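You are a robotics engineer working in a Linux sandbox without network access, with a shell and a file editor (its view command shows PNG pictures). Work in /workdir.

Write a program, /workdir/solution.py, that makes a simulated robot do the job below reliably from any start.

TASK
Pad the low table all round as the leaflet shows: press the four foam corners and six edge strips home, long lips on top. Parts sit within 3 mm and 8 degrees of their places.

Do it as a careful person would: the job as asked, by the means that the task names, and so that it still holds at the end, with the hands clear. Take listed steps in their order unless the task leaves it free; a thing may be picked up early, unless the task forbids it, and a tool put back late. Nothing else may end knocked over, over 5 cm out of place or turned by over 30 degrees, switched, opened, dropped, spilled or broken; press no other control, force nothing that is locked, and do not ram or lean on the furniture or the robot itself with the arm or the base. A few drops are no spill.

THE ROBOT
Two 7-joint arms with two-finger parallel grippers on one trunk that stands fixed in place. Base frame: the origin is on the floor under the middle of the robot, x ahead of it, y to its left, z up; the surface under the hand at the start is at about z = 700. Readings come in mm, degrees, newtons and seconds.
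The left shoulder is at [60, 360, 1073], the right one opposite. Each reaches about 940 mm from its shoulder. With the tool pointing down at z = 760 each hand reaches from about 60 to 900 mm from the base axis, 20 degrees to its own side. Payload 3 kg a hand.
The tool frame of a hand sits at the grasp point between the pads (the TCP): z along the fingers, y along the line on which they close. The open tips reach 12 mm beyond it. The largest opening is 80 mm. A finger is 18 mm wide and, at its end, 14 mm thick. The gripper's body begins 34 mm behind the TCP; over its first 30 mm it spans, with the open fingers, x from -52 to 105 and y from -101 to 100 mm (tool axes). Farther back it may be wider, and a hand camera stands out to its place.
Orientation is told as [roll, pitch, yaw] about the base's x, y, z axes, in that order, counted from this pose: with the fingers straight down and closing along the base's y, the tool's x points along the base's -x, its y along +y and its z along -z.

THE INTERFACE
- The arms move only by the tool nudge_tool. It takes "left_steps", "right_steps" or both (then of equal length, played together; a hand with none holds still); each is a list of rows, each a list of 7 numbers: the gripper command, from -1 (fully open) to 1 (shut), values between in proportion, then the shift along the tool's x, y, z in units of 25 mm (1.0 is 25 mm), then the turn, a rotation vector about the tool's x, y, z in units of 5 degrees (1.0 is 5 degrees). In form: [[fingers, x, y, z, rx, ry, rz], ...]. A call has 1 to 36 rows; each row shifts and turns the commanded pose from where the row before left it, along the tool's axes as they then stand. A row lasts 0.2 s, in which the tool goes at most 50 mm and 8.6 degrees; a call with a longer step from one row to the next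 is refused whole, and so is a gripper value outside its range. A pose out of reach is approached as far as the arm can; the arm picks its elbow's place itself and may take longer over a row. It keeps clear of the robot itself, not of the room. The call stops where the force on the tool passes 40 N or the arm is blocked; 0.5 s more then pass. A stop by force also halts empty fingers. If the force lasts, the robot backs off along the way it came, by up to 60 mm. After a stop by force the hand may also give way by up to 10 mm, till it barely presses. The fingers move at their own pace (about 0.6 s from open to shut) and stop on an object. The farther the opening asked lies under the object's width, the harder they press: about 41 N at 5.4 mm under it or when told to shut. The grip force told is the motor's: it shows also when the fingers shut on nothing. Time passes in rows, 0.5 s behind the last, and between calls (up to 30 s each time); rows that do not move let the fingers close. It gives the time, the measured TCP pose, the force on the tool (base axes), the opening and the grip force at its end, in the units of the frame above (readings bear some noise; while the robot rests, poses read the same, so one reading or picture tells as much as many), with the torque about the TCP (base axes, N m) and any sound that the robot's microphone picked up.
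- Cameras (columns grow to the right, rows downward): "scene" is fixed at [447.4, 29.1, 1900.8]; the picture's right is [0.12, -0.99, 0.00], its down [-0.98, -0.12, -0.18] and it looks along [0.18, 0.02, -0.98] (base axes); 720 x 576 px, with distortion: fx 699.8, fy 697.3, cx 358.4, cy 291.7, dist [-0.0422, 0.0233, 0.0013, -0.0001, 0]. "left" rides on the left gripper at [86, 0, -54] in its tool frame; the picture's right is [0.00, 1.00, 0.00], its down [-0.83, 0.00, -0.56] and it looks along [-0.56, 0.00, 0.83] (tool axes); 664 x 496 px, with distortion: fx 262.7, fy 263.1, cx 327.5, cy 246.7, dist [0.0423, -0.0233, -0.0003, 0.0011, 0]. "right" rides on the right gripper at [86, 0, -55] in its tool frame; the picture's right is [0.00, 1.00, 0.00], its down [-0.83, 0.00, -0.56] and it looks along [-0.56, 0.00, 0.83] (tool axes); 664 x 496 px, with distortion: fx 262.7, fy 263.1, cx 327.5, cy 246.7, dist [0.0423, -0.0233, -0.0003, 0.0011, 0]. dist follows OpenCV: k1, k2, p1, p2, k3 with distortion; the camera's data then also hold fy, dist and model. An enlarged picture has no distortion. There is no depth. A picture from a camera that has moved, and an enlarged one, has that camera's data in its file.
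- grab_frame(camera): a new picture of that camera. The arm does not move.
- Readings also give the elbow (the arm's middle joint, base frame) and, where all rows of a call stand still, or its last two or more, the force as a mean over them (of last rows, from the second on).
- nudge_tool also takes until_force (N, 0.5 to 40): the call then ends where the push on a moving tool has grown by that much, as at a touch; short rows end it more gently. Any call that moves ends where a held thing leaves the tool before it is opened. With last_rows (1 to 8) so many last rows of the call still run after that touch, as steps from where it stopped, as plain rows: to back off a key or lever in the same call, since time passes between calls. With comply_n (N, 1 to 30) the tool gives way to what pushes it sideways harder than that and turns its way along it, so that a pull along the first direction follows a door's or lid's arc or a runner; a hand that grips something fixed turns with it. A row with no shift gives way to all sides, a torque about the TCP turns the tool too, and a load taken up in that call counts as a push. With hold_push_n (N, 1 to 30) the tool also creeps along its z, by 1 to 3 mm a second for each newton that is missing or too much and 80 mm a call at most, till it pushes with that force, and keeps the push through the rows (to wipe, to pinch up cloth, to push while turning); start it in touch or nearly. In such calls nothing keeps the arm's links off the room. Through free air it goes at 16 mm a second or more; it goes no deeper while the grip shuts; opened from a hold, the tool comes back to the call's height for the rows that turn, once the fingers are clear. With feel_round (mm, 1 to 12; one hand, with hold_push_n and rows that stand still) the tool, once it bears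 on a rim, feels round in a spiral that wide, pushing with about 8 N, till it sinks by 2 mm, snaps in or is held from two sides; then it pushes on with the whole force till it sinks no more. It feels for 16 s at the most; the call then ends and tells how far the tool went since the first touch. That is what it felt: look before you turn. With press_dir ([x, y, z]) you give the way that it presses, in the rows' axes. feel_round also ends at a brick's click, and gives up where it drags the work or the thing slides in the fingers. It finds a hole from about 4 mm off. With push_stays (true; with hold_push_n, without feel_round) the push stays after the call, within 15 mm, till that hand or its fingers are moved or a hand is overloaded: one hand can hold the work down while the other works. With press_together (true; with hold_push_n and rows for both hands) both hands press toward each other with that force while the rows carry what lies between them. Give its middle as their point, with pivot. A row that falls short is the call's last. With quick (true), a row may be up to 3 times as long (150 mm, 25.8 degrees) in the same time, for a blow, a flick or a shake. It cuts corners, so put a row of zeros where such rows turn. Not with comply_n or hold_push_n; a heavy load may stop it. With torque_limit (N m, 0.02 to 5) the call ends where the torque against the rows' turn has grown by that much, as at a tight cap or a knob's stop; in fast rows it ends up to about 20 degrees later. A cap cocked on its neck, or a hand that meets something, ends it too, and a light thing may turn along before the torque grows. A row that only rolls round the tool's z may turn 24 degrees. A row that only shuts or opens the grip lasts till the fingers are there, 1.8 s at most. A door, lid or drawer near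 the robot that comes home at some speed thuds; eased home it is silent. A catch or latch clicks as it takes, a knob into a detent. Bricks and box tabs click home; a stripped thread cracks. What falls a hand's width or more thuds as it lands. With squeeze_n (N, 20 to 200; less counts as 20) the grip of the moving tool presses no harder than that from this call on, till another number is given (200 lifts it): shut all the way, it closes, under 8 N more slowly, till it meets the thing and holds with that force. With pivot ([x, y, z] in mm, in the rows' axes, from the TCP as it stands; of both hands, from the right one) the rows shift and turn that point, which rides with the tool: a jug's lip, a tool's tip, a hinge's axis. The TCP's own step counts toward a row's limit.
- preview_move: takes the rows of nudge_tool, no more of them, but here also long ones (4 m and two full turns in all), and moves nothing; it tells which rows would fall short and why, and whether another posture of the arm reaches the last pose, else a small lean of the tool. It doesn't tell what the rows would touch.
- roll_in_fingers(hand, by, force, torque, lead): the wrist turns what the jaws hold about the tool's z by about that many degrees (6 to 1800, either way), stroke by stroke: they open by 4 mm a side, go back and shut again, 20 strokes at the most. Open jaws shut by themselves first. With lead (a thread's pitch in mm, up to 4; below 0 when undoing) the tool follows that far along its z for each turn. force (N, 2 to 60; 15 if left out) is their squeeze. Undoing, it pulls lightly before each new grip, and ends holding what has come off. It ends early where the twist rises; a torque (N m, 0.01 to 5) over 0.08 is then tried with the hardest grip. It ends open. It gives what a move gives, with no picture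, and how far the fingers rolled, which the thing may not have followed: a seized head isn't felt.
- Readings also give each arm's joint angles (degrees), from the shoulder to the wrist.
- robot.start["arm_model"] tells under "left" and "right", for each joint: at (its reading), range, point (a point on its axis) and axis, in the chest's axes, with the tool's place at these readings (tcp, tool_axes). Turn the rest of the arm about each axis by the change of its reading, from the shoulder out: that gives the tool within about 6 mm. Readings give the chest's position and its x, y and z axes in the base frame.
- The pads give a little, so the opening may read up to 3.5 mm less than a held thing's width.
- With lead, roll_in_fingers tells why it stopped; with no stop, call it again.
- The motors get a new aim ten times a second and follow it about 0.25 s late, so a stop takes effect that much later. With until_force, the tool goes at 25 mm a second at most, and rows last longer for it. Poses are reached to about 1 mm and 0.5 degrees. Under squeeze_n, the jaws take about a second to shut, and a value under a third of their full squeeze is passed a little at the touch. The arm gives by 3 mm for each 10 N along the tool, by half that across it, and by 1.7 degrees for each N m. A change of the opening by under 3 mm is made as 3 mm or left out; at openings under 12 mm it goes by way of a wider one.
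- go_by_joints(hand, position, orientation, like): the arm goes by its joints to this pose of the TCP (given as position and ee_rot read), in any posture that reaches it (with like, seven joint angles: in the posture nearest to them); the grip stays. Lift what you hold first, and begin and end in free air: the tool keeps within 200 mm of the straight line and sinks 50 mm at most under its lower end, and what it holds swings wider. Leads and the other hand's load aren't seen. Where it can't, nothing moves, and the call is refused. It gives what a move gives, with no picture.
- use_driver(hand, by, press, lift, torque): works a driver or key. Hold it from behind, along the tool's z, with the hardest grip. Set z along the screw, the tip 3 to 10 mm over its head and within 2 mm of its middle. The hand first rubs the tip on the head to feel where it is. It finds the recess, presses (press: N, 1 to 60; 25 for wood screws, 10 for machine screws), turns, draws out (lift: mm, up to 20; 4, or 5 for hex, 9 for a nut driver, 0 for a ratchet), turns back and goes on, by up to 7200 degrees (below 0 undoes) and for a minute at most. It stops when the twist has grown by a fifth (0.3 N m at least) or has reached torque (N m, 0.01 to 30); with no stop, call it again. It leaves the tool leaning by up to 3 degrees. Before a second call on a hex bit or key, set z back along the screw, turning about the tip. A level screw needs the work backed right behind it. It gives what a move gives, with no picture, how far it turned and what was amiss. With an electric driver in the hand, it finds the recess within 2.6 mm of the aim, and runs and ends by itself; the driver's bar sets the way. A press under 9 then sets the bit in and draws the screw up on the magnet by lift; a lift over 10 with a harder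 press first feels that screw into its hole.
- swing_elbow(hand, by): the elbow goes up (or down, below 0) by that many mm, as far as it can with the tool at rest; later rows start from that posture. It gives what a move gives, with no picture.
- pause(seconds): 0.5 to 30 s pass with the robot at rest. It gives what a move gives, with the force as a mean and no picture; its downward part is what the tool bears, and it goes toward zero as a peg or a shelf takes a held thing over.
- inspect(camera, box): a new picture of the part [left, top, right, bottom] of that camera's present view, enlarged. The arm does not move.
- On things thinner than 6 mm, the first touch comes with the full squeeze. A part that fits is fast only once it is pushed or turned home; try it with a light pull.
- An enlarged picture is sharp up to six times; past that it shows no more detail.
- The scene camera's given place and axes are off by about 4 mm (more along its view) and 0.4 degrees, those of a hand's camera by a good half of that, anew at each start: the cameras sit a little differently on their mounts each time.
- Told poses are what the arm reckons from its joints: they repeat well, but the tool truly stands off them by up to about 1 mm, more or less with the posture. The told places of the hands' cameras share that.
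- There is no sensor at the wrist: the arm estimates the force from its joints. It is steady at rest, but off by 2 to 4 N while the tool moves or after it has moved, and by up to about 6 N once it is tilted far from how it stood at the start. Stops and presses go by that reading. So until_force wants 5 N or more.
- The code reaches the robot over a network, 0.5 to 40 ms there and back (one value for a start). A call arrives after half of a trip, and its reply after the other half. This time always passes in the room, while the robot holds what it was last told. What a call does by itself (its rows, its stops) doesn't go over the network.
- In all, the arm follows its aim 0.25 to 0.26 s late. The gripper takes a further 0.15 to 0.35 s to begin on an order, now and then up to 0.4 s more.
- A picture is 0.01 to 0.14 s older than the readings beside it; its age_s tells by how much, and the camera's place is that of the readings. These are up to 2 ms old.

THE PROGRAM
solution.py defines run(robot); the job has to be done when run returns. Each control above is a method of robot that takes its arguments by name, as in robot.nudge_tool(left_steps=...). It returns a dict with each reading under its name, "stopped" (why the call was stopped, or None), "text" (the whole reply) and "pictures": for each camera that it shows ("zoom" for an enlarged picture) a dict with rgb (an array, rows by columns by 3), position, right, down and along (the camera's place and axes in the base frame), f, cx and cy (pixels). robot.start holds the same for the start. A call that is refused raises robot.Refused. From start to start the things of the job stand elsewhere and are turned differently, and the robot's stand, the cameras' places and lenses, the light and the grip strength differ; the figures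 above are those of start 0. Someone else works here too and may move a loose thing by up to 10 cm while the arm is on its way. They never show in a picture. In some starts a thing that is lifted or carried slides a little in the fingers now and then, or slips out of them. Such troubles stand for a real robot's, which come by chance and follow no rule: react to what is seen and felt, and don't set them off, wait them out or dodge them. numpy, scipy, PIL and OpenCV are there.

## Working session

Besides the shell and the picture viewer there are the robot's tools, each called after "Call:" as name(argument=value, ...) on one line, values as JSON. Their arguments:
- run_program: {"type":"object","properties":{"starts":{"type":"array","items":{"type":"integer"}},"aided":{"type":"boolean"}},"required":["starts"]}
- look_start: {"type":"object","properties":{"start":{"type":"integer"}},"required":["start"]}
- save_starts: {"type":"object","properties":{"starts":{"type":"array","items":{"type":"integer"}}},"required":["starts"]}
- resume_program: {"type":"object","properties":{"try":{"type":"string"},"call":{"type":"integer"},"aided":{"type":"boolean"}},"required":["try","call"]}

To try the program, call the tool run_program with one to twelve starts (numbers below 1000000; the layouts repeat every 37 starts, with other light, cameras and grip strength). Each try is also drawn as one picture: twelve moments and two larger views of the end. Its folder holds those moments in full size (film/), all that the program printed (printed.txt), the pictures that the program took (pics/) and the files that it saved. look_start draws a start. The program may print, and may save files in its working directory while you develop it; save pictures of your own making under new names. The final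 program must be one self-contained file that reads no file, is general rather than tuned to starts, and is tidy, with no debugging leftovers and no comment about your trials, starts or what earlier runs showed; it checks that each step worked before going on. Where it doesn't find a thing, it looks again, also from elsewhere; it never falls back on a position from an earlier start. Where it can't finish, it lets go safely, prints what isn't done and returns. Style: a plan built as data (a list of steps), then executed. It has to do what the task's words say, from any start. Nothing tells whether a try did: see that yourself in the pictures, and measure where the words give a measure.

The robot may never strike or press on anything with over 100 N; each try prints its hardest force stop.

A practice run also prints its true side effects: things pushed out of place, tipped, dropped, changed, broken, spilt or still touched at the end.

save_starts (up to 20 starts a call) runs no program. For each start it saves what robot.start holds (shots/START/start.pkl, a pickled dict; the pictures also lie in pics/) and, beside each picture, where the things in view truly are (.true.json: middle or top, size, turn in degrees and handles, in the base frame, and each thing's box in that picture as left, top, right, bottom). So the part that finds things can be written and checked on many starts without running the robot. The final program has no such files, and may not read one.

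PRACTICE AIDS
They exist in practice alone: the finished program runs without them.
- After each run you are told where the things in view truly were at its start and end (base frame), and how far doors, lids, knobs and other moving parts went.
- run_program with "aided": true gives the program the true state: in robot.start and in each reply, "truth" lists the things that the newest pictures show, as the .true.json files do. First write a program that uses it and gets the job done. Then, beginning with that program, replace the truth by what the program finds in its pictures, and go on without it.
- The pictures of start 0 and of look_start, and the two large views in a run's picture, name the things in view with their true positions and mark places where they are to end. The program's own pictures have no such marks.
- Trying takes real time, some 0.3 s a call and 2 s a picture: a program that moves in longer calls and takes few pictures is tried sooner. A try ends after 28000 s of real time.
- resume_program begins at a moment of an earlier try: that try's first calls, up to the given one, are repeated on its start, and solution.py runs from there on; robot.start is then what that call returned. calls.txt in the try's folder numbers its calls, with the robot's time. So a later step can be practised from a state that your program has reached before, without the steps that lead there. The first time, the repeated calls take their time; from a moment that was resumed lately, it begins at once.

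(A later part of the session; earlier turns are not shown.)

```bash
cd /workdir; cat src/j_job.py
```

```text
# ---------------------------------------------------------------- the job

# Places for the left hand's camera (mirrored for the right one), with the hand's yaw and pitch.
LOOKOUTS = [((600, 350, 1220), 0, 24), ((740, 480, 1130), -80, 14), ((520, 250, 1200), -50, 40),
            ((480, 430, 1120), -30, 5)]
LIP_OVER = {"strip": 18.0, "corner": 23.0}  # how far out the long lip lies over the top, the short one not yet under it
FIRMEST_PUSH = 30.0
PLAIN = {"strip": 0.96, "corner": 0.8}  # the share of its outline that fits when it is plain how a guard lies
HOOKED = 8.0  # this near to its seat a guard hangs on the edge by itself


def lookout(hand, eye, yaw, pitch):
    side = hand.arm.side
    return shift(*np.multiply(eye, (1, side, 1))) @ turn("z", yaw * side) @ turn("y", pitch) @ FINGERS_DOWN @ shift(-86, 0, 54)


class Job:
    def __init__(self, robot):
        self.body = Body(robot)
        self.hands = self.body.hands
        self.room = Room(self.body)
        self.seats = leaflet()
        self.filled = {}
        self.hooked = {}
        self.vain_presses = 0
        self.worker = None
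        self.block = None
        self.home = None

    @property
    def table(self):
        return self.room.table

    @property
    def loose(self):
        return self.room.carried_by(None)

    @property
    def held(self):
        return next((guard for guard in self.room.guards if guard.carrier in self.hands), None)

    @property
    def open_seats(self):
        return [seat for seat in self.seats if seat not in self.filled]

    # ---- getting about

    def check(self, arrived):
        if not arrived:
            raise Trouble(self.body.last_stop)

    def move(self, hand, *poses, **options):
        self.check(hand.go(*poses, **options))

    def try_travel(self, hand, goal):
        """Takes the hand to the goal if there is a free way, and tells whether there was."""
        cruise = self.table.pose[2, 3] + 95 if self.table else BENCH + 400
        way = plan_route(hand, goal, cruise, self.room.things)
        if way is not None:
            self.check(hand.follow(way))
        return way is not None

    def travel(self, hand, goal):
        for in_the_way in (self.body.other(hand), hand):
            if self.try_travel(hand, goal):
                return
            self.park(in_the_way)
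        if not self.try_travel(hand, goal):
            raise Trouble(f"the {hand.name} hand has no free way")

    def park(self, hand):
        """Takes the hand out to its own side, with the elbow up."""
        side = hand.arm.side
        goal = shift(560, 500 * side, 1080) @ turn("z", -65 * side) @ FINGERS_DOWN
        if not self.try_travel(hand, goal):
            self.move(hand, raised(hand.pose, np.clip(goal[2, 3] - hand.pose[2, 3], 0, 180)))
        joints = hand.arm.reach(goal)[0][0]
        if np.abs(hand.joints - joints).max() > np.radians(25):
            self.check(hand.go_by_joints(goal, joints))

    # ---- looking round

    def look_round(self, places):
        """Takes pictures from one lookout after the other until the table and all guards are found."""
        views = []
        for place in places:
            for hand in self.hands:
                hand.asked = hand.asked if self.room.carried_by(hand) else 80
                self.travel(hand, lookout(hand, *place))
            views += [self.room.look(hand) for hand in self.hands]
            yield views

    def survey(self):
        for views in self.look_round(LOOKOUTS):
            for view in views[-2:]:
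                view.learn_cast()
            if self.room.find_table(views):
                break
        else:
            raise Trouble("the table is nowhere to be seen")
        views = views + [self.align(hand) for hand in self.hands]
        mounts = {camera: (0.3,) * 6 for camera in self.room.cameras.values()}
        fit({self.table: (10, 10, 10, 4, 4, 4), **mounts}, views, self.room.things)
        self.home = self.table.pose
        self.room.find_guards(views)
        fit({**{thing: (5, 5, 5, 1.5, 1.5, 3) for thing in [self.table, *self.loose]}, **mounts}, views, self.room.things, (4, 2))
        if any(map(self.room.missing, WANTED)):
            self.search()
        self.room.turn_strips_alike()
        self.room.keep_off_leaflet()

    def align(self, hand):
        """Shows the camera its own open fingers against the table's top."""
        for pose in backdrop_poses(hand, self.table)[:3]:
            self.travel(hand, pose)
            view = self.room.look(hand)
            aligned = align_camera(view)
            self.park(hand)
            if aligned:
                return view
            view.camera.pose = shift()
        raise Trouble(f"the {hand.name} camera does not see its own fingers")

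    def search(self):
        """Finds the table and the loose guards anew."""
        for views in self.look_round(LOOKOUTS):
            if self.room.find_table(views):
                for guard in self.loose:
                    if not self.room.refit(guard, views, (3, 3, 3, 1, 1, 3), (6, 3, 2)):
                        self.room.guards.remove(guard)
                self.room.find_guards(views)
                if not any(map(self.room.missing, WANTED)):
                    return

    # ---- carrying the table

    def carry_table(self, goal):
        """Lifts the table between both hands and sets it down at the goal."""
        poses = list(bearing_poses(self.table.pose, self.filled))
        outward = [unit((pose - self.table.pose)[:3, 3] * (1, 1, 0)) for pose in poses]
        for hand, pose, way in zip(self.hands, poses, outward):
            hand.asked = 70
            self.travel(hand, shift(*20 * way + 70 * UP) @ pose)
        before = self.table.pose
        if not self.room.find_table([self.room.look(hand) for hand in self.hands]) or gap(before, self.table.pose)[0] > 8:
            raise Trouble("the table is not where it was")
        for hand, pose, way in zip(self.hands, poses, outward):
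            self.move(hand, shift(*20 * way) @ pose, step=8, until_force=12)
        unloaded = [hand.force for hand in self.hands]
        try:
            self.both([shift(*-21.5 * way) for way in outward], step=3)
            if min((hand.force - free) @ way for hand, free, way in zip(self.hands, unloaded, outward)) < 4:
                raise Trouble("the hands have not met the table's edges")
            self.both([shift(z=55)] * 2, step=5)
            across = goal @ inverse(self.table.pose)
            self.both([across] * 2, step=8, pivot=self.table.pose)
            self.table.pose = goal
            outward = [across[:3, :3] @ way for way in outward]
            self.both([shift(z=-71)] * 2, step=4)
        finally:
            self.both([shift(*22 * way) for way in outward], step=3)
            self.both([shift(z=130)] * 2, step=30)
        if not self.room.find_table([self.room.look(hand) for hand in self.hands]):
            raise Trouble("the table is not where it was set down")

    def both(self, motions, step, pivot=shift()):
        """Moves both hands at once, each by its motion in the base frame."""
        count = int(np.ceil(max(gap(hand.pose, motion @ hand.pose)[0] for hand, motion in zip(self.hands, motions)) / step))
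        self.check(self.body.play({
            hand: [between(pivot, motion @ pivot, (k + 1) / count) @ inverse(pivot) @ hand.pose for k in range(count)]
            for hand, motion in zip(self.hands, motions)}))

    def move_table(self, asides):
        """Carries the table to where the work goes best, and tells whether that is a new place."""
        guards = [guard for guard in self.loose if not self.room.on_top(guard.pose)]
        goal = best_work_place(self.hands, self.open_seats, guards, self.table, self.room.fixtures, asides)
        elsewhere = max(gap(goal, self.table.pose)) > 1
        if elsewhere:
            self.carry_table(goal)
        return elsewhere

    def bring_within_reach(self):
        sides = [guard.pose[1, 3] for guard in self.loose]
        off_centre = 0.4 * (min(sides) + max(sides)) - self.table.pose[1, 3]
        self.move_table([off_centre * (abs(off_centre) > 25)])

    def put_table_back(self):
        if not self.open_seats and out_of_place(self.table.pose, self.home):
            yaw = wrap(heading(self.home[:, 0]) - heading(self.table.pose[:, 0]))
            self.carry_table(moved(self.table.pose, (self.home - self.table.pose)[:3, 3] * (1, 1, 0), yaw))
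            if out_of_place(self.table.pose, self.home):
                raise Trouble("the table is not back in its place")

    # ---- taking a guard

    def choose(self, seat):
        """The hand, the guard and the grip for this seat, and whether the guard is set down on the way; or None."""
        fixed = [thing for thing in self.room.things if thing not in self.loose]
        now = {(hand, guard): rate_pick(hand, guard, self.room.things) + RELAY * (not self.room.on_top(guard.pose))
               for hand, guard in itertools.product(self.hands, self.loose)}
        later = {pair: rate_pick(*pair, fixed) for pair in now}
        cost, *choice = share_out(self.hands, self.open_seats, self.loose, self.table, self.room.fixtures,
                                  lambda each, *pair: (now if each is seat else later)[pair])[0]
        if cost < OUT_OF_QUESTION:
            return choice
        for guard in self.loose:
            if guard.kind == seat.kind and all(np.isinf(now[hand, guard]).all() for hand in self.hands):
                found = best_hold(self.hands, guard, self.table, self.room.things)
                if found:
                    return found[0], guard, found[1], True
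        return None

    def close_ups(self, hand, guard, grip):
        """Pictures of the guard from the camera's side of the grip, and then from the opposite side."""
        tool, strip = guard.pose @ grip.pose, guard.kind == "strip"
        options = list(itertools.product((70, 35, 0) if strip else [0], (0, 20, -20), (0, 25)))
        reached = False
        for yaw in heading(tool[:, 1]) + np.array([-90, 90]):
            poses = [shift(*guard.pose[:3, 3] + 145 * UP) @ turn("z", yaw) @ shift(-beyond) @ turn("x", lean)
                     @ turn("y", pitch) @ FINGERS_DOWN for beyond, lean, pitch in options]
            poses = [pose for pose, cost in zip(poses, ease(hand, poses, self.room.things, 80)[1]) if cost < 0.7]
            if poses and self.try_travel(hand, poses[0]):
                reached = True
                yield self.room.look(hand)
        if not reached:
            yield self.room.look(hand)

    def examine(self, hand, guard, grip):
        """Looks at the guard until it is plain how it lies; returns a picture, and whether it lies as was thought."""
        self.travel(hand, raised(guard.pose @ grip.pose, 135))
        views, found = [], []
        for view in self.close_ups(hand, guard, grip):
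            views.append(view)
            fits = self.room.identify(guard.kind, guard.pose, [view], instead_of=guard)
            found += fits
            if fits and fits[0][0] > PLAIN[guard.kind] and all(fits[0][0] > share + 0.08 for share, _ in fits[1:]):
                break
        if not found:
            self.room.guards.remove(guard)
            raise Trouble(f"the {guard.kind} is not where it was")
        before = guard.pose
        guard.pose = max(found, key=lambda each: each[0] + 0.04 * (gap(each[1].pose, before)[1] < 25))[1].pose
        return views[0], gap(guard.pose, before)[1] < 25

    def fetch(self, seat):
        """Lifts a guard for this seat; returns it, and whether it has to be set down on the way."""
        for _ in range(6):
            choice = self.choose(seat)
            if choice:
                hand, guard, grip, relayed = choice
                hand.asked = grip.opening
                view, as_thought = self.examine(hand, guard, grip)
                if as_thought:
                    self.pick(hand, guard, grip, view)
                    return guard, relayed
            elif not (any(guard.kind == seat.kind for guard in self.loose) and self.move_table((-45, 45, -100, 100, -170, 170))):
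                break
        raise Trouble(f"no {seat.kind} can be brought there")

    def pick(self, hand, guard, grip, view):
        if gap(hand.pose, guard.pose @ grip.pose)[1] > 45:
            self.travel(hand, raised(guard.pose @ grip.pose, 135))
        self.move(hand, raised(guard.pose @ grip.pose, 135), raised(guard.pose @ grip.pose, 35))
        if not self.room.refit(guard, [view, self.room.look(hand)], (8, 8, 8, 1.5, 1.5, 6)):
            self.room.guards.remove(guard)
            raise Trouble(f"the {guard.kind} is not where it was")
        self.close_on(hand, guard, grip, raised(guard.pose @ grip.pose, 22))
        guard.carrier, guard.pose, guard.grip = hand, inverse(grip.pose), grip
        self.move(hand, raised(hand.pose, 20), step=5)
        self.move(hand, raised(hand.pose, 70))
        self.feel_grip(guard)

    def close_on(self, hand, guard, grip, near):
        goal = guard.place @ grip.pose
        if hand.go(near, goal, step=5, until_force=10):
            hand.settle(goal, until_force=10)
        if gap(hand.pose, goal)[0] > 3:
            hand.go(near, step=5)
            raise Trouble(f"the fingers do not get round the {guard.kind}")
        hand.squeeze_to(grip.width - SQUEEZE[guard.kind])

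    def hand_over(self, guard, others):
        """Gives a guard to the other hand, which takes it by the long lip."""
        giver, taker = guard.carrier, self.body.other(guard.carrier)
        cost, meeting, grip = plan_handover(giver, guard.grip, guard.kind, self.table, others)
        if np.isinf(cost):
            raise Trouble(f"the {guard.kind} cannot be turned upright")
        taker.asked = grip.opening
        self.park(taker)
        self.travel(giver, meeting @ inverse(guard.pose))
        self.check_grip(guard, self.room.look(giver))
        self.travel(taker, guard.place @ grip.pose @ shift(z=-STAND_OFF))
        views = [self.room.look(taker)]
        self.move(taker, guard.place @ grip.pose @ shift(z=-50), step=12)
        if not self.room.refit(guard, views + [self.room.look(taker)], (3, 3, 3, 4, 4, 4), (20, 10, 5, 3, 2)):
            raise Trouble(f"the {guard.kind} is not seen in the fingers")
        self.close_on(taker, guard, grip, guard.place @ grip.pose @ shift(z=-35))
        giver.open_to(guard.grip.opening)
        guard.carrier, guard.pose, guard.grip = taker, inverse(grip.pose), grip
        taker.squeeze_to(taker.asked)
        self.move(giver, giver.pose @ shift(z=-STAND_OFF), step=10)
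        self.park(giver)
        self.check_grip(guard, self.room.look(taker))

    def feel_grip(self, guard):
        if guard.carrier.lost_hold():
            raise Trouble(f"the {guard.kind} is not in the fingers")

    def check_grip(self, guard, view):
        self.feel_grip(guard)
        self.room.refit(guard, [view], (3, 3, 3, 6, 6, 6), (20, 10, 5, 3, 2))

    def let_go(self, guard, carrier, pose, wider=0):
        hand = guard.carrier
        hand.open_to(guard.grip.opening + wider)
        guard.carrier, guard.pose = carrier, pose
        clear = hand.pose @ shift(z=-20)
        self.move(hand, clear, raised(clear, HOVER - 20), step=10)

    def set_down(self, guard):
        """Stands the guard on the table's top, so that it can be taken from there to the next seat."""
        spots = np.array(spots_on(self.table, guard.kind))
        others = [thing for thing in self.room.things if thing is not guard]
        if np.isinf(rate_spots(guard.carrier, spots, guard.kind, inverse(guard.pose), others)).all():
            self.hand_over(guard, others)
        hand = guard.carrier
        cost = rate_spots(hand, spots, guard.kind, inverse(guard.pose), others)
        spots, cost = spots[np.isfinite(cost)], cost[np.isfinite(cost)]
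        if not len(spots):
            raise Trouble(f"there is no room to set the {guard.kind} down")
        seat = next(seat for seat in self.open_seats if seat.kind == guard.kind)
        cost += rate_onward(self.hands, spots, seat, self.table, self.room.fixtures, others)
        cost += [(gap(guard.place, spot)[1] / 150) ** 2 for spot in spots]
        spot = spots[cost.argmin()]
        self.travel(hand, raised(spot @ inverse(guard.pose), 45))
        self.check_grip(guard, self.room.look(hand))
        goal = spot @ inverse(guard.pose)
        self.move(hand, raised(goal, 12), step=10)
        hand.go(raised(goal, -5), step=2, until_force=6)
        self.let_go(guard, None, spot, wider=12)

    # ---- pressing it on

    def aim(self, guard, seat, out, up):
        return seat.at(self.table, out, up) @ inverse(guard.pose)

    def best_block(self, hand, blocks, other_postures):
        things = [thing for thing in self.room.things if thing.carrier not in self.hands]
        cost = rate_blocks(hand, blocks, other_postures, self.table, things).max(axis=0)
        if not np.isfinite(cost.min()):
            raise Trouble(f"there is no room for the {hand.name} hand at the table's edge")
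        return blocks[cost.argmin()]

    def take_places(self, worker, poses, seat):
        """Brings the working hand to the last of its poses, and the other hand over the opposite edge."""
        backer = self.body.other(worker)
        block = self.best_block(backer, seat.blocks, worker.arm.reach(poses)[0])
        backer.asked = block.opening
        places = [(backer, block.at(self.table, 8, HOVER)), (worker, poses[-1])]
        for first, second in (places, places[::-1]):
            self.travel(*first)
            if self.try_travel(*second):
                break
            self.park(first[0])
        else:
            raise Trouble("the hands are in each other's way")
        return block, self.look_with_both(worker, 20)

    def look_with_both(self, worker, within):
        """Finds the table and what the working hand holds; returns that hand's picture."""
        views = [self.room.look(self.body.other(worker)), self.room.look(worker)]
        for guard in self.room.carried_by(worker):
            self.check_grip(guard, views[1])
        self.follow_table(views, within)
        return views[1]

    def start_backing(self, hand, block):
        """Sets the fingers behind the edge, so that the table cannot slide away from a push."""
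        self.block = hand, block
        self.move(hand, block.at(self.table, 8, 35))
        self.move(hand, block.at(self.table, 8), block.at(self.table, 2), step=5, until_force=10)
        hand.settle(block.at(self.table))

    def stop_backing(self):
        (hand, block), self.block = self.block, None
        self.move(hand, shift(*8 * self.table.pose[:3, :3] @ block.outward) @ hand.pose, step=4)
        self.move(hand, raised(hand.pose, HOVER))

    def follow_table(self, views, within):
        before = self.table.pose
        if not self.room.find_table(views) or gap(before, self.table.pose)[0] > within:
            raise Trouble("the table is not where it was")

    def look_at_seat(self, guard, seat, views):
        """Adds a picture to those taken on the way to the seat, and corrects the grip and the table's pose."""
        views.append(self.room.look(guard.carrier))
        self.check_grip(guard, views[-1])
        if not self.room.refit(self.table, views, (4, 4, 1.5, 0.5, 0.5, 1.5), focus=seat.at(self.table)[:3, 3]):
            raise Trouble("the table has moved")

    def line_up(self, guard, seat, view):
        """Brings the long lip over the table's top, correcting by a picture at each stop."""
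        hand, outside, views = guard.carrier, OUTSIDE[seat.kind], [view]
        for out, high in ((outside, True), (outside, False), (outside - 11, False), (LIP_OVER[seat.kind], False)):
            if finger_gap(guard) < -3.5:
                raise Trouble(f"the {seat.kind} has tipped in the fingers")
            pose = self.aim(guard, seat, out, 25 if high else max(2.5, 1.5 - finger_gap(guard)))
            self.move(hand, pose, step=12 if high else 5, until_force=10)
            if not high:
                hand.settle(pose, until_force=10)
            self.look_at_seat(guard, seat, views)

    def rest_on_top(self, hand, goal):
        """Lowers the long lip until it bears lightly on the table's top."""
        free, up = hand.force, self.table.pose[:3, 2]
        hand.go(goal, step=1, until_force=10)
        for _ in range(5):
            if (hand.force - free) @ up > 4.5:
                break
            hand.go(shift(*-up) @ hand.pose)
        hand.go(shift(*0.3 * max((hand.force - free) @ up - 3.5, 0) * up) @ hand.pose)
        return free

    def push_home(self, hand, goal, way, free):
        """Pushes to the goal and on, until a snap is heard or the push is firm."""
        hand.go(shift(*((goal - hand.pose)[:3, 3] @ way - 9) * way) @ hand.pose, step=1.5, until_force=12)
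        for _ in range(32):
            far = (hand.pose - goal)[:3, 3] @ way > 18
            if self.snapped or far or hand.lost_hold() or (free - hand.force) @ way > FIRMEST_PUSH:
                break
            hand.go(shift(*1.5 * way) @ hand.pose, step=0.8)
        hand.give_way(free)

    @property
    def snapped(self):
        """Whether a guard has been heard to snap on, and not to pop off again."""
        return "snap" in next((sound for sound in self.body.sounds[::-1] if "snap" in sound or "pop" in sound), "")

    def bring_to(self, seat):
        """Brings a guard, firmly held, over the seat; returns it, the other hand's block and a picture."""
        for _ in range(4):
            guard, relayed = self.fetch(seat)
            if not relayed:
                stops = ((0, 0), (OUTSIDE[seat.kind], 0), (OUTSIDE[seat.kind], HOVER))
                block, view = self.take_places(guard.carrier, [self.aim(guard, seat, *stop) for stop in stops], seat)
                if not slid(guard):
                    return guard, block, view
            self.set_down(guard)
        raise Trouble(f"the {seat.kind} keeps sliding in the fingers")

    def push_on(self, guard, seat, view, aside):
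        hand, (way, along) = guard.carrier, seat.at(self.table)[:3, :2].T
        self.line_up(guard, seat, view)
        free = self.rest_on_top(hand, shift(*aside * along) @ self.aim(guard, seat, LIP_OVER[seat.kind], 0))
        self.push_home(hand, self.aim(guard, seat, 0, 0), way, free)

    def off_seat(self, guard, seat):
        return apply(inverse(seat.at(self.table)), guard.place[:3, 3])

    def hangs(self, guard, seat):
        return np.linalg.norm(self.off_seat(guard, seat)) < HOOKED

    def draw_back(self, guard, seat):
        """Draws the guard off the edge; returns a picture taken from there."""
        hand, way = guard.carrier, seat.at(self.table)[:3, 0]
        hand.go(shift(*((self.aim(guard, seat, OUTSIDE[seat.kind], 0) - hand.pose)[:3, 3] @ way) * way) @ hand.pose, step=3)
        return self.look_with_both(hand, 80)

    def offer(self, seat):
        """Pushes a guard onto the table's edge and lets go of it."""
        guard, block, view = self.bring_to(seat)
        hand, aside = guard.carrier, 0.0
        self.body.sounds.clear()
        for _ in range(3):
            self.start_backing(self.body.other(hand), block)
            try:
                self.push_on(guard, seat, view, aside)
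            except Trouble as trouble:
                print(f"{seat.name}: {trouble}")
            if self.snapped or hand.lost_hold():
                break
            self.stop_backing()
            self.look_with_both(hand, 80)
            depth, along, _ = self.off_seat(guard, seat)
            if seat.neighbour and depth > -3:
                aside += seat.neighbour * np.clip(-seat.neighbour * along, 2, 5)
            elif self.hangs(guard, seat):
                break
            elif seat.kind == "strip":
                aside -= np.clip(along, -4, 4)
            view = self.draw_back(guard, seat)
            if self.hangs(guard, seat):
                break
            if slid(guard):
                raise Trouble(f"the {seat.kind} has slid in the fingers")
        else:
            raise Trouble(f"the {seat.kind} does not go onto the edge")
        self.hooked[seat], self.worker, self.vain_presses = guard, hand, 0
        self.let_go(guard, self.table, inverse(self.table.pose) @ guard.place)
        self.note_snap(seat)

    def note_snap(self, seat):
        if self.snapped:
            self.filled[seat] = self.hooked.pop(seat)
            self.filled[seat].pose = seat.pose

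    def find_hooked(self, seat, view):
        if not self.room.refit(self.hooked[seat], [view], (6, 4, 3, 4, 8, 4)):
            self.room.guards.remove(self.hooked.pop(seat))
            raise Trouble(f"the {seat.kind} has come off the edge")

    def press(self, seat, hand):
        """Presses a guard that hangs on the edge home with the empty fingers."""
        presses = blocks_behind(seat.kind, seat.pose, table_with(Thing("table", shift()), [*seat.earlier, seat]))
        if self.block:
            self.stop_backing()
        press = self.best_block(hand, presses, [self.body.other(hand).joints])
        hand.asked = press.opening
        block, view = self.take_places(hand, [press.at(self.table), press.at(self.table, 20, HOVER)], seat)
        self.find_hooked(seat, view)
        self.start_backing(self.body.other(hand), block)
        self.move(hand, press.at(self.table, 20, 35))
        self.move(hand, press.at(self.table, 20), step=5, until_force=10)
        way = seat.at(self.table)[:3, 0]
        self.push_home(hand, press.at(self.table, -1.2), way, hand.force)
        self.note_snap(seat)
        self.move(hand, shift(*-10 * way) @ hand.pose, step=4)
        self.move(hand, raised(hand.pose, HOVER))
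        if seat in self.hooked:
            self.vain_presses += 1
            raise Trouble(f"the {seat.kind} has not snapped on")

    def take_off(self, seat, hand):
        """Takes back a guard that hangs on the edge but does not snap on, and stands it on the table's top."""
        guard = self.hooked[seat]
        hand.asked = guard.grip.opening
        self.take_places(hand, [guard.place @ guard.grip.pose, raised(guard.place @ guard.grip.pose, HOVER)], seat)
        self.move(hand, raised(guard.place @ guard.grip.pose, 40))
        self.find_hooked(seat, self.room.look(hand))
        self.close_on(hand, guard, guard.grip, raised(guard.place @ guard.grip.pose, 22))
        guard.carrier, guard.pose = hand, inverse(self.hooked.pop(seat).grip.pose)
        self.draw_back(guard, seat)
        if self.hangs(guard, seat):
            self.hooked[seat], self.vain_presses = guard, 0
            self.let_go(guard, self.table, inverse(self.table.pose) @ guard.place)
        else:
            self.set_down(guard)

    def pad(self, seat):
        for hand in self.hands:
            if abs(np.degrees(hand.joints[2])) > 35 and not self.room.carried_by(hand):
                self.park(hand)
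        if seat in self.hooked and self.vain_presses:
            self.take_off(seat, self.worker)
        if seat not in self.filled and seat not in self.hooked:
            self.offer(seat)
        if seat in self.hooked:
            self.press(seat, self.worker)
        if self.block:
            self.stop_backing()
        self.look_with_both(self.worker, 40)

    # ---- ending a step that went wrong, and the job

    def free_hands(self):
        if self.block:
            self.stop_backing()
        for hand in self.hands:
            if hand.lost_hold():
                hand.open_to(80)
                self.room.guards = [guard for guard in self.room.guards if guard.carrier is not hand]
        if self.held:
            self.set_down(self.held)

    def recover(self):
        self.free_hands()
        if self.table:
            self.search()

    def lay_on_top(self):
        """Lays a guard that cannot be stood upright on the table's top as it is held."""
        guard = self.held
        if guard:
            hand = guard.carrier
            over_middle = shift(*(self.table.pose - guard.place)[:3, 3]) @ hand.pose
            self.travel(hand, raised(over_middle, 120))
            hand.go(raised(over_middle, 15), step=5, until_force=6)
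            self.let_go(guard, None, guard.place)

    def give_up(self):
        for step in (self.free_hands, self.lay_on_top, self.withdraw):
            try:
                step()
            except Trouble as trouble:
                print(f"while giving up: {trouble}")

    def withdraw(self):
        for hand in self.hands:
            self.park(hand)


def run(robot):
    job = Job(robot)
    plan = [("find the table and the guards", job.survey, ()),
            ("bring the table within reach", job.bring_within_reach, ()),
            *((f"press on {seat.name}", job.pad, (seat,)) for seat in job.seats),
            ("put the table back", job.put_table_back, ()),
            ("take the hands away", job.withdraw, ())]
    for number, (what, step, arguments) in enumerate(plan):
        for attempt in range(5):
            try:
                if attempt:
                    job.recover()
                step(*arguments)
                break
            except Trouble as trouble:
                print(f"{what}: {trouble}")
        else:
            job.give_up()
            print("Not done:", "; ".join(what for what, *_ in plan[number:]))
            return
```

```bash
cd /workdir; cat src/a_geometry.py src/b_arms.py src/c_body.py src/d_things.py
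```

```text
"""Pads a low table with four foam corners and six foam edge strips.

Lengths are in mm, angles in degrees, forces in N; poses are 4 x 4 matrices.
A guard's frame has its origin in the middle of its bounding box, x towards
the mouth of its slot and z towards its long lip.  The table's frame lies in
the middle of its top, x along the long sides and z up.
"""
import itertools
from dataclasses import dataclass, field

import cv2
import numpy as np
from scipy.optimize import least_squares, linear_sum_assignment
from scipy.spatial import ConvexHull
from scipy.spatial.distance import cdist
from scipy.spatial.transform import Rotation

UP = np.array([0.0, 0.0, 1.0])


# ---------------------------------------------------------------- poses

def shift(x=0.0, y=0.0, z=0.0):
    pose = np.eye(4)
    pose[:3, 3] = x, y, z
    return pose


def turn(axis, degrees):
    if isinstance(axis, str):
        axis = np.eye(3)["xyz".index(axis)]
    pose = np.eye(4)
    pose[:3, :3] = Rotation.from_rotvec(np.radians(degrees) * unit(axis)).as_matrix()
    return pose


def twist(step):
    """The pose of a shift (mm) followed by a rotation vector (radians)."""
    pose = shift(*step[:3])
    pose[:3, :3] = Rotation.from_rotvec(step[3:6]).as_matrix()
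    return pose


def untwist(pose):
    return np.r_[pose[:3, 3], Rotation.from_matrix(pose[:3, :3]).as_rotvec()]


def inverse(pose):
    back = np.eye(4)
    back[:3, :3] = pose[:3, :3].T
    back[:3, 3] = -pose[:3, :3].T @ pose[:3, 3]
    return back


def apply(pose, points):
    return np.asarray(points, float) @ pose[:3, :3].T + pose[:3, 3]


def unit(vector):
    vector = np.asarray(vector, float)
    return vector / np.maximum(np.linalg.norm(vector, axis=-1, keepdims=True), 1e-9)


def gap(a, b):
    """How far two poses lie apart, in mm and in degrees."""
    step = untwist(inverse(a) @ b)
    return np.linalg.norm(step[:3]), np.degrees(np.linalg.norm(step[3:]))


def heading(vector):
    return np.degrees(np.arctan2(vector[1], vector[0]))


def wrap(degrees):
    return (degrees + 180.0) % 360.0 - 180.0


FINGERS_DOWN = turn("y", 180)


# ---------------------------------------------------------------- the arms and what they may hit

FINGERTIP = 12.0


def box_points(low, high, spacing):
    """Points spread over the faces of a box."""
    axes = [np.linspace(a, b, int(np.ceil((b - a) / spacing)) + 1) for a, b in zip(low, high)]
    grid = np.array(list(itertools.product(*axes)))
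    return grid[(np.isclose(grid, low) | np.isclose(grid, high)).any(axis=1)]


def beads(start, end, radius):
    """Spheres (x, y, z, radius) along a line."""
    count = int(np.ceil(np.linalg.norm(np.subtract(end, start)) / (0.7 * radius))) + 1
    return np.c_[np.linspace(start, end, count), np.full(count, radius)]


def finger_pieces(opening):
    """Points on the boxes that make up both fingers, in the tool frame."""
    half = opening / 2
    finger = [box_points((-9, half, -6), (9, half + 14, FINGERTIP), 9),
              box_points((-10, half + 8, -34), (10, half + 26, -20), 10)]
    return finger + [piece * (1, -1, 1) for piece in finger]


def finger_shell(opening):
    return np.vstack(finger_pieces(opening))


# Points on the boxes that make up the gripper's body and its camera, in the tool frame.
HAND_PIECES = [box_points((-14, -102, -60), (14, 102, -34), 15), box_points((-31, -102, -100), (31, 102, -60), 21),
               box_points((-52, -16, -100), (-31, 16, -50), 17), box_points((68, -16, -76), (105, 16, -34), 15),
               box_points((31, -10, -115), (70, 10, -65), 20)]
HAND_SHELL = np.vstack(HAND_PIECES)
HAND_BEADS = np.vstack([beads((0, -76, -67), (0, 76, -67), 40), beads((-30, 0, -75), (-30, 0, -76), 30),
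                        beads((86, 0, -54), (45, 0, -100), 27), beads((0, -18, -12), (0, 18, -12), 28),
                        beads((0, 0, -125), (0, 0, -255), 52)])


class Arm:
    """Kinematics and a bead model of one arm; the methods take many postures at once."""

    def __init__(self, start, name):
        model = start["arm_model"][name]
        chest = shift(*start["chest position"])
        chest[:3, :3] = np.array(start["chest axes"]).T
        self.side = 1 if name == "left" else -1
        self.zero = np.radians(model["at"])
        self.low, self.high = np.radians(model["range"]).T
        self.points = apply(chest, model["point"])
        self.axes = unit(np.array(model["axis"]) @ chest[:3, :3].T)
        self.tool = shift(*model["tcp"])
        self.tool[:3, :3] = Rotation.from_matrix(np.array(model["tool_axes"]).T).as_matrix()
        self.tool = chest @ self.tool
        self.links, self.beads = self.make_beads()

    def make_beads(self):
        shoulder, _, upper, elbow, wrist, _, _ = self.points
        forearm = unit(self.axes[4] * np.sign(self.axes[4] @ (wrist - elbow)))
        inward = -self.side * self.axes[5]
        flange = apply(self.tool, (0, 0, -207))
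        grip = turn("z", 45 * self.side)
        handle = beads(apply(grip, (40, 0, -125)), apply(grip, (75, 0, -125)), 30)
        hand = np.vstack([HAND_BEADS, handle])
        groups = [(2, beads(shoulder, upper, 68)),
                  (3, beads(elbow - 50 * self.axes[3], elbow + 50 * self.axes[3], 66)),
                  (4, beads(wrist - 340 * forearm, wrist - 210 * forearm, 62)),
                  (4, beads(wrist - 190 * forearm + 45 * inward, wrist - 60 * forearm + 88 * inward, 40)),
                  (4, beads(wrist + 75 * inward, wrist + 10 * inward, 56)),
                  (5, beads(wrist, flange, 56)),
                  (6, np.c_[apply(self.tool, hand[:, :3]), hand[:, 3]])]
        return np.concatenate([[link] * len(group) for link, group in groups]), np.vstack([g for _, g in groups])

    def frames(self, joints):
        """How each link has moved from the model's posture."""
        turned = np.atleast_2d(joints) - self.zero
        steps = np.zeros(turned.shape + (4, 4))
        rotations = Rotation.from_rotvec((turned[..., None] * self.axes).reshape(-1, 3)).as_matrix()
        steps[..., :3, :3] = rotations.reshape(turned.shape + (3, 3))
        steps[..., :3, 3] = self.points - np.einsum("njab,jb->nja", steps[..., :3, :3], self.points)
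        steps[..., 3, 3] = 1
        for joint in range(1, 7):
            steps[:, joint] = steps[:, joint - 1] @ steps[:, joint]
        return steps

    def spheres(self, joints):
        frames = self.frames(joints)[:, self.links]
        return np.einsum("nbij,bj->nbi", frames[..., :3, :3], self.beads[:, :3]) + frames[..., :3, 3]

    def solve(self, poses, joints, rounds=25, elbow_up=1.0):
        """Postures near the given ones for these tool poses, and whether they get there."""
        poses = np.asarray(poses).reshape(-1, 4, 4)
        joints = np.array(np.broadcast_to(joints, (len(poses), 7)))
        for _ in range(rounds):
            frames = self.frames(joints)
            tools = frames[:, 6] @ self.tool
            spin = Rotation.from_matrix(poses[:, :3, :3] @ tools[:, :3, :3].transpose(0, 2, 1)).as_rotvec()
            error = np.c_[(poses[:, :3, 3] - tools[:, :3, 3]) / 300, spin]
            axes = np.einsum("njab,jb->nja", frames[..., :3, :3], self.axes)
            points = np.einsum("njab,jb->nja", frames[..., :3, :3], self.points) + frames[..., :3, 3]
            columns = np.concatenate([np.cross(axes, tools[:, None, :3, 3] - points) / 300, axes], axis=2)
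            jacobian = columns.transpose(0, 2, 1)
            back = columns @ np.linalg.inv(jacobian @ columns + 1e-3 * np.eye(6))
            pull = 0.2 * self.comfort(joints, elbow_up)
            step = pull + np.einsum("nij,nj->ni", back, error - np.einsum("nij,nj->ni", jacobian, pull))
            step /= np.maximum(1, np.abs(step).max(axis=1, keepdims=True) / 0.4)
            joints = np.clip(joints + step, self.low, self.high)
        return joints, np.linalg.norm(error, axis=1) < 0.008

    def reach(self, poses):
        """Postures for these tool poses, and how awkward each is: 0 at ease, 1 at a limit, inf out of reach."""
        poses = np.asarray(poses).reshape(-1, 4, 4)
        joints = np.tile(np.radians([0, 30, 0, 105, 0, 45, -45.0]), (len(poses), 1))
        way = poses[:, :3, 3] - self.points[0]
        joints[:, 0] = np.arctan2(way[:, 1], way[:, 0]) * self.axes[0, 2]
        frames = self.frames(joints)[:, 6]
        spin = poses[:, :3, :3] @ (frames @ self.tool)[:, :3, :3].transpose(0, 2, 1)
        joints[:, 6] += np.einsum("ni,ni->n", Rotation.from_matrix(spin).as_rotvec(), frames[:, :3, :3] @ self.axes[6])
        joints, there = self.solve(poses, np.clip(joints, self.low, self.high))
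        stretch = (80 - np.degrees(joints[:, 3])) / 45
        strain = np.maximum.reduce([stretch, (35 - self.slack(joints)) / 27, np.zeros(len(poses))]) ** 2
        return joints, np.where(there & (strain <= 1), strain, np.inf)

    def comfort(self, joints, elbow_up):
        """The way in which the arm would like its joints to go: elbow up, away from the stops."""
        margin = np.radians(15)
        pull = np.maximum(self.low + margin - joints, 0) - np.maximum(joints - self.high + margin, 0)
        pull[:, 2] -= elbow_up * joints[:, 2]
        return 2 * pull

    def slack(self, joints):
        """The least room that any joint has left, in degrees."""
        return np.degrees(np.minimum(joints - self.low, self.high - joints).min(axis=-1))


# ---------------------------------------------------------------- moving

class Trouble(Exception):
    """A step has not gone as planned."""


def between(a, b, share):
    """The pose that lies this share of the straight way from a to b."""
    return a @ twist(share * untwist(inverse(a) @ b))


def divide(poses, step, degrees):
    """The way through the poses, after the first one, cut into short pieces."""
    way = []
    for a, b in zip(poses, poses[1:]):
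        length, angle = gap(a, b)
        count = int(max(1, np.ceil(length / step), np.ceil(angle / degrees)))
        way += [between(a, b, (k + 1) / count) for k in range(count)]
    return way


def raised(pose, by):
    return shift(z=by) @ pose


class Body:
    """The robot's controls and its newest readings."""

    def __init__(self, robot):
        self.robot = robot
        self.reading = robot.start
        self.sounds = []
        self.last_stop = None
        self.hands = [Hand(self, "left"), Hand(self, "right")]

    def call(self, control, **arguments):
        try:
            self.reading = {**self.reading, **getattr(self.robot, control)(**arguments)}
        except self.robot.Refused as refusal:
            raise Trouble(f"{control} was refused: {refusal}") from refusal
        self.sounds += [line for line in self.reading["text"].splitlines() if line.startswith("heard")]
        self.last_stop = self.reading["stopped"] or self.last_stop
        return self.reading

    def play(self, ways, **options):
        """Takes the hands along equally long ways; tells whether they got to the end."""
        rows = {f"{hand.name}_steps": hand.rows(way) for hand, way in ways.items()}
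        for first in range(0, max(map(len, rows.values())), 36):
            piece = {name: steps[first:first + 36] for name, steps in rows.items()}
            if self.call("nudge_tool", **piece, **options)["stopped"]:
                return False
        return True

    def wait(self, seconds):
        self.call("pause", seconds=seconds)

    def other(self, hand):
        return self.hands[hand is self.hands[0]]


class Hand:
    def __init__(self, body, name):
        self.body, self.name = body, name
        self.arm = Arm(body.reading, name)
        self.asked = float(np.clip(self.opening, 0, 80))
        self.squeezing = False

    def read(self, what):
        return np.array(self.body.reading[f"{self.name}_{what}"], float)

    @property
    def pose(self):
        pose = shift(*self.read("position"))
        pose[:3, :3] = Rotation.from_euler("xyz", self.read("ee_rot"), degrees=True).as_matrix()
        return pose @ FINGERS_DOWN

    @property
    def joints(self):
        return np.radians(self.read("joint angles"))

    @property
    def force(self):
        return self.read("ft_force")

    @property
    def opening(self):
        return float(self.read("opening"))

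    def rows(self, way):
        steps = [untwist(inverse(a) @ b) for a, b in zip([self.pose] + way, way)]
        return [[1 - self.asked / 40, *map(float, s[:3] / 25), *map(float, np.degrees(s[3:]) / 5)] for s in steps]

    def lost_hold(self):
        """Whether squeezing fingers feel nothing; squashed foam lets the force flicker, so it is read more than once."""
        for _ in range(3):
            if not self.squeezing or self.read("gripper_force") > 0.9:
                return False
            self.body.wait(0.5)
        return True

    def follow(self, way, **options):
        """Goes along the way, and on after a stop for a load that has only stirred in the fingers."""
        for _ in range(5):
            if self.body.play({self: way}, **options):
                return True
            if "left the tool" not in self.body.last_stop or self.lost_hold():
                break
            reached = int(np.argmin([sum(gap(self.pose, pose)) for pose in way]))
            way = divide([self.pose, way[reached]], 20, 6) + way[reached + 1:]
        return False

    def go(self, *poses, step=30, **options):
        return self.follow(divide([self.pose, *poses], step, 8), **options)

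    def settle(self, pose, **options):
        """Takes out the last millimetre that the arm's joints leave."""
        for _ in range(4):
            length, angle = gap(self.pose, pose)
            if length < 0.4 and angle < 0.4 or not self.go(between(self.pose, pose, 0.8), **options):
                break

    def give_way(self, free):
        """Yields until the force is about that of the free hand, so that nothing jumps when it is let go."""
        for _ in range(7):
            if np.linalg.norm(self.force - free) < 4.5:
                break
            self.go(shift(*0.25 * (self.force - free)) @ self.pose, step=2)

    def go_by_joints(self, pose, joints):
        angles = Rotation.from_matrix((pose @ inverse(FINGERS_DOWN))[:3, :3]).as_euler("xyz", degrees=True)
        return not self.body.call("go_by_joints", hand=self.name, position=pose[:3, 3].tolist(),
                                  orientation=angles.tolist(), like=np.degrees(joints).tolist())["stopped"]

    def open_to(self, width):
        self.asked, self.squeezing = float(np.clip(width, 0, 80)), False
        self.body.play({self: [self.pose]}, squeeze_n=20)

    def squeeze_to(self, width):
        """Shuts the fingers and waits until the foam has given way."""
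        self.open_to(width)
        self.squeezing = True
        for _ in range(6):
            before = self.opening
            self.body.wait(0.5)
            if abs(self.opening - before) < 0.3 and self.opening < width + 4:
                break


# ---------------------------------------------------------------- the things of the job

class Solid:
    """A union of convex pieces, each given by its corners."""

    def __init__(self, *pieces):
        hulls = [ConvexHull(piece) for piece in pieces]
        planes = [np.unique(hull.equations.round(4), axis=0) for hull in hulls]
        self.planes = np.array([np.resize(each, (max(map(len, planes)), 4)) for each in planes], np.float32)
        self.points = np.vstack([hull.points[hull.vertices] for hull in hulls])
        self.low, self.high = self.points.min(axis=0), self.points.max(axis=0)
        edges = [(hull.points[np.delete(hull.simplices[a], k)], hull.equations[[a, b]])
                 for hull in hulls for (a, k), b in np.ndenumerate(hull.neighbors)
                 if a < b and hull.equations[a, :3] @ hull.equations[b, :3] < 0.99999]
        self.edges, self.sides = map(np.array, zip(*edges))

    def hit(self, eye, rays):
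        """How far along each ray the solid begins, and its normal there."""
        depth, normals = np.full(len(rays), np.inf), np.zeros((len(rays), 3))
        with np.errstate(divide="ignore", invalid="ignore"):
            ends = np.stack([(self.low - eye) / rays, (self.high - eye) / rays])
            near = np.flatnonzero(np.maximum(ends.min(axis=0).max(axis=1), 0) < ends.max(axis=0).min(axis=1))
            slopes = np.tensordot(rays[near].astype(np.float32), self.planes[..., :3], (1, 2))
            crossings = -(self.planes @ np.append(eye, 1).astype(np.float32)) / slopes
        entries = np.where(slopes < 0, crossings, -np.inf)
        inside = entries.max(axis=2)
        inside[(inside > np.where(slopes > 0, crossings, np.inf).min(axis=2)) | (inside < 0)] = np.inf
        piece, each = inside.argmin(axis=1), np.arange(len(near))
        depth[near] = inside[each, piece]
        normals[near] = self.planes[piece, entries[each, piece].argmax(axis=1), :3]
        return depth, normals

    def distance(self, points):
        """About how far each point lies outside."""
        far = np.linalg.norm(np.maximum(np.maximum(self.low - points, points - self.high), 0), axis=-1)
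        near = far < 15
        inside = np.tensordot(points[near], self.planes[..., :3], (1, 2)) + self.planes[..., 3]
        far[near] = np.maximum(inside.max(axis=2).min(axis=1), np.where(far[near] > 0, far[near], -np.inf))
        return far

    def outline(self, eye):
        """The edges on the pieces' outlines as seen from the eye, and the way out of the piece at each."""
        facing = self.sides @ np.append(eye, 1) > 0
        chosen = facing[:, 0] != facing[:, 1]
        return self.edges[chosen], self.sides[chosen, :, :3].sum(axis=1)


# The section of the foam as three convex pieces; the first number grows towards the mouth.
SECTION = [[(-16.5, 5.9), (-14.3, 9.9), (-12.0, 12.8), (-9.8, 14.5), (-7.0, 15.9), (-3.7, 16.8), (0.3, 17.2),
            (4.2, 17.0), (8.5, 16.4), (12.4, 15.1), (16.5, 12.3), (17.2, 10.2), (15.9, 8.1), (13.8, 6.5), (8.6, 5.9)],
           [(-16.5, 5.9), (-17.2, 0.0), (-16.7, -5.9), (-6.5, -5.9), (-6.5, 5.9)],
           [(-16.7, -5.9), (-16.0, -9.6), (-14.2, -13.5), (-12.5, -16.1), (-10.4, -17.2), (2.1, -17.2), (3.6, -16.1),
            (5.0, -14.1), (5.7, -11.1), (5.0, -8.8), (3.3, -7.0), (1.0, -5.9)]]
FOAM, SLOT_END = 34.4, -6.5
STRIP_LENGTH, LEG_LENGTH = 139.0, 66.0
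CORNER_TIP = -37.7
TOP_SIZE, TOP_ROUNDING = np.array([391.0, 250.5, 11.6]), 13.0
TABLE_HEIGHT = 146.0


def corner_piece(section, leg):
    """One convex piece of one leg, from its end face round to the mitre."""
    bend, points = 10.9, []
    for u, z in section:
        inset = u + FOAM / 2
        points.append((LEG_LENGTH, inset, z))
        if inset >= bend:
            points.append((inset, inset, z))
        else:
            points += [(bend - (bend - inset) * np.sin(a), bend - (bend - inset) * np.cos(a), z)
                       for a in np.radians([0, 22.5, 45])]
    return apply(shift(CORNER_TIP) @ turn("z", 45), np.array(points) * (1, -1, 1)) * (1, leg, 1)


def table_top():
    arc = np.radians(np.linspace(0, 90, 5))
    quarter = TOP_SIZE[:2] / 2 - TOP_ROUNDING + TOP_ROUNDING * np.c_[np.cos(arc), np.sin(arc)]
    quarter = np.c_[quarter, np.full(5, TOP_SIZE[2] / 2)]
    return Solid(np.vstack([quarter * signs for signs in itertools.product((1, -1), repeat=3)]))


SOLIDS = {"strip": Solid(*[[(u, y * STRIP_LENGTH / 2, z) for u, z in piece for y in (1, -1)] for piece in SECTION]),
          "corner": Solid(*[corner_piece(piece, leg) for piece in SECTION for leg in (1, -1)]),
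          "table": table_top(),
          "legs": Solid(box_points((-150, -85, TOP_SIZE[2] / 2 - TABLE_HEIGHT), (150, 85, 0), 300)),
          "leaflet": Solid([(x, y, z) for x, z in ((0, 0), (300, 0), (170, 260)) for y in (-220, 220)]),
          "floor": Solid(box_points((300, -2000, -100), (2000, 2000, 0), 4000))}


@dataclass(eq=False)
class Thing:
    """Something with a pose, which counts from what carries it: a hand, the table or the room."""
    kind: str
    pose: np.ndarray
    carrier: object = None
    grip: object = None

    @property
    def colour(self):
        return {"table": "yellow", "strip": "pink", "corner": "pink"}.get(self.kind)

    @property
    def solid(self):
        return SOLIDS[self.kind]

    @property
    def upright(self):
        return self.place[2, 2] > 0.9

    @property
    def place(self):
        return self.pose if self.carrier is None else self.carrier.pose @ self.pose
```

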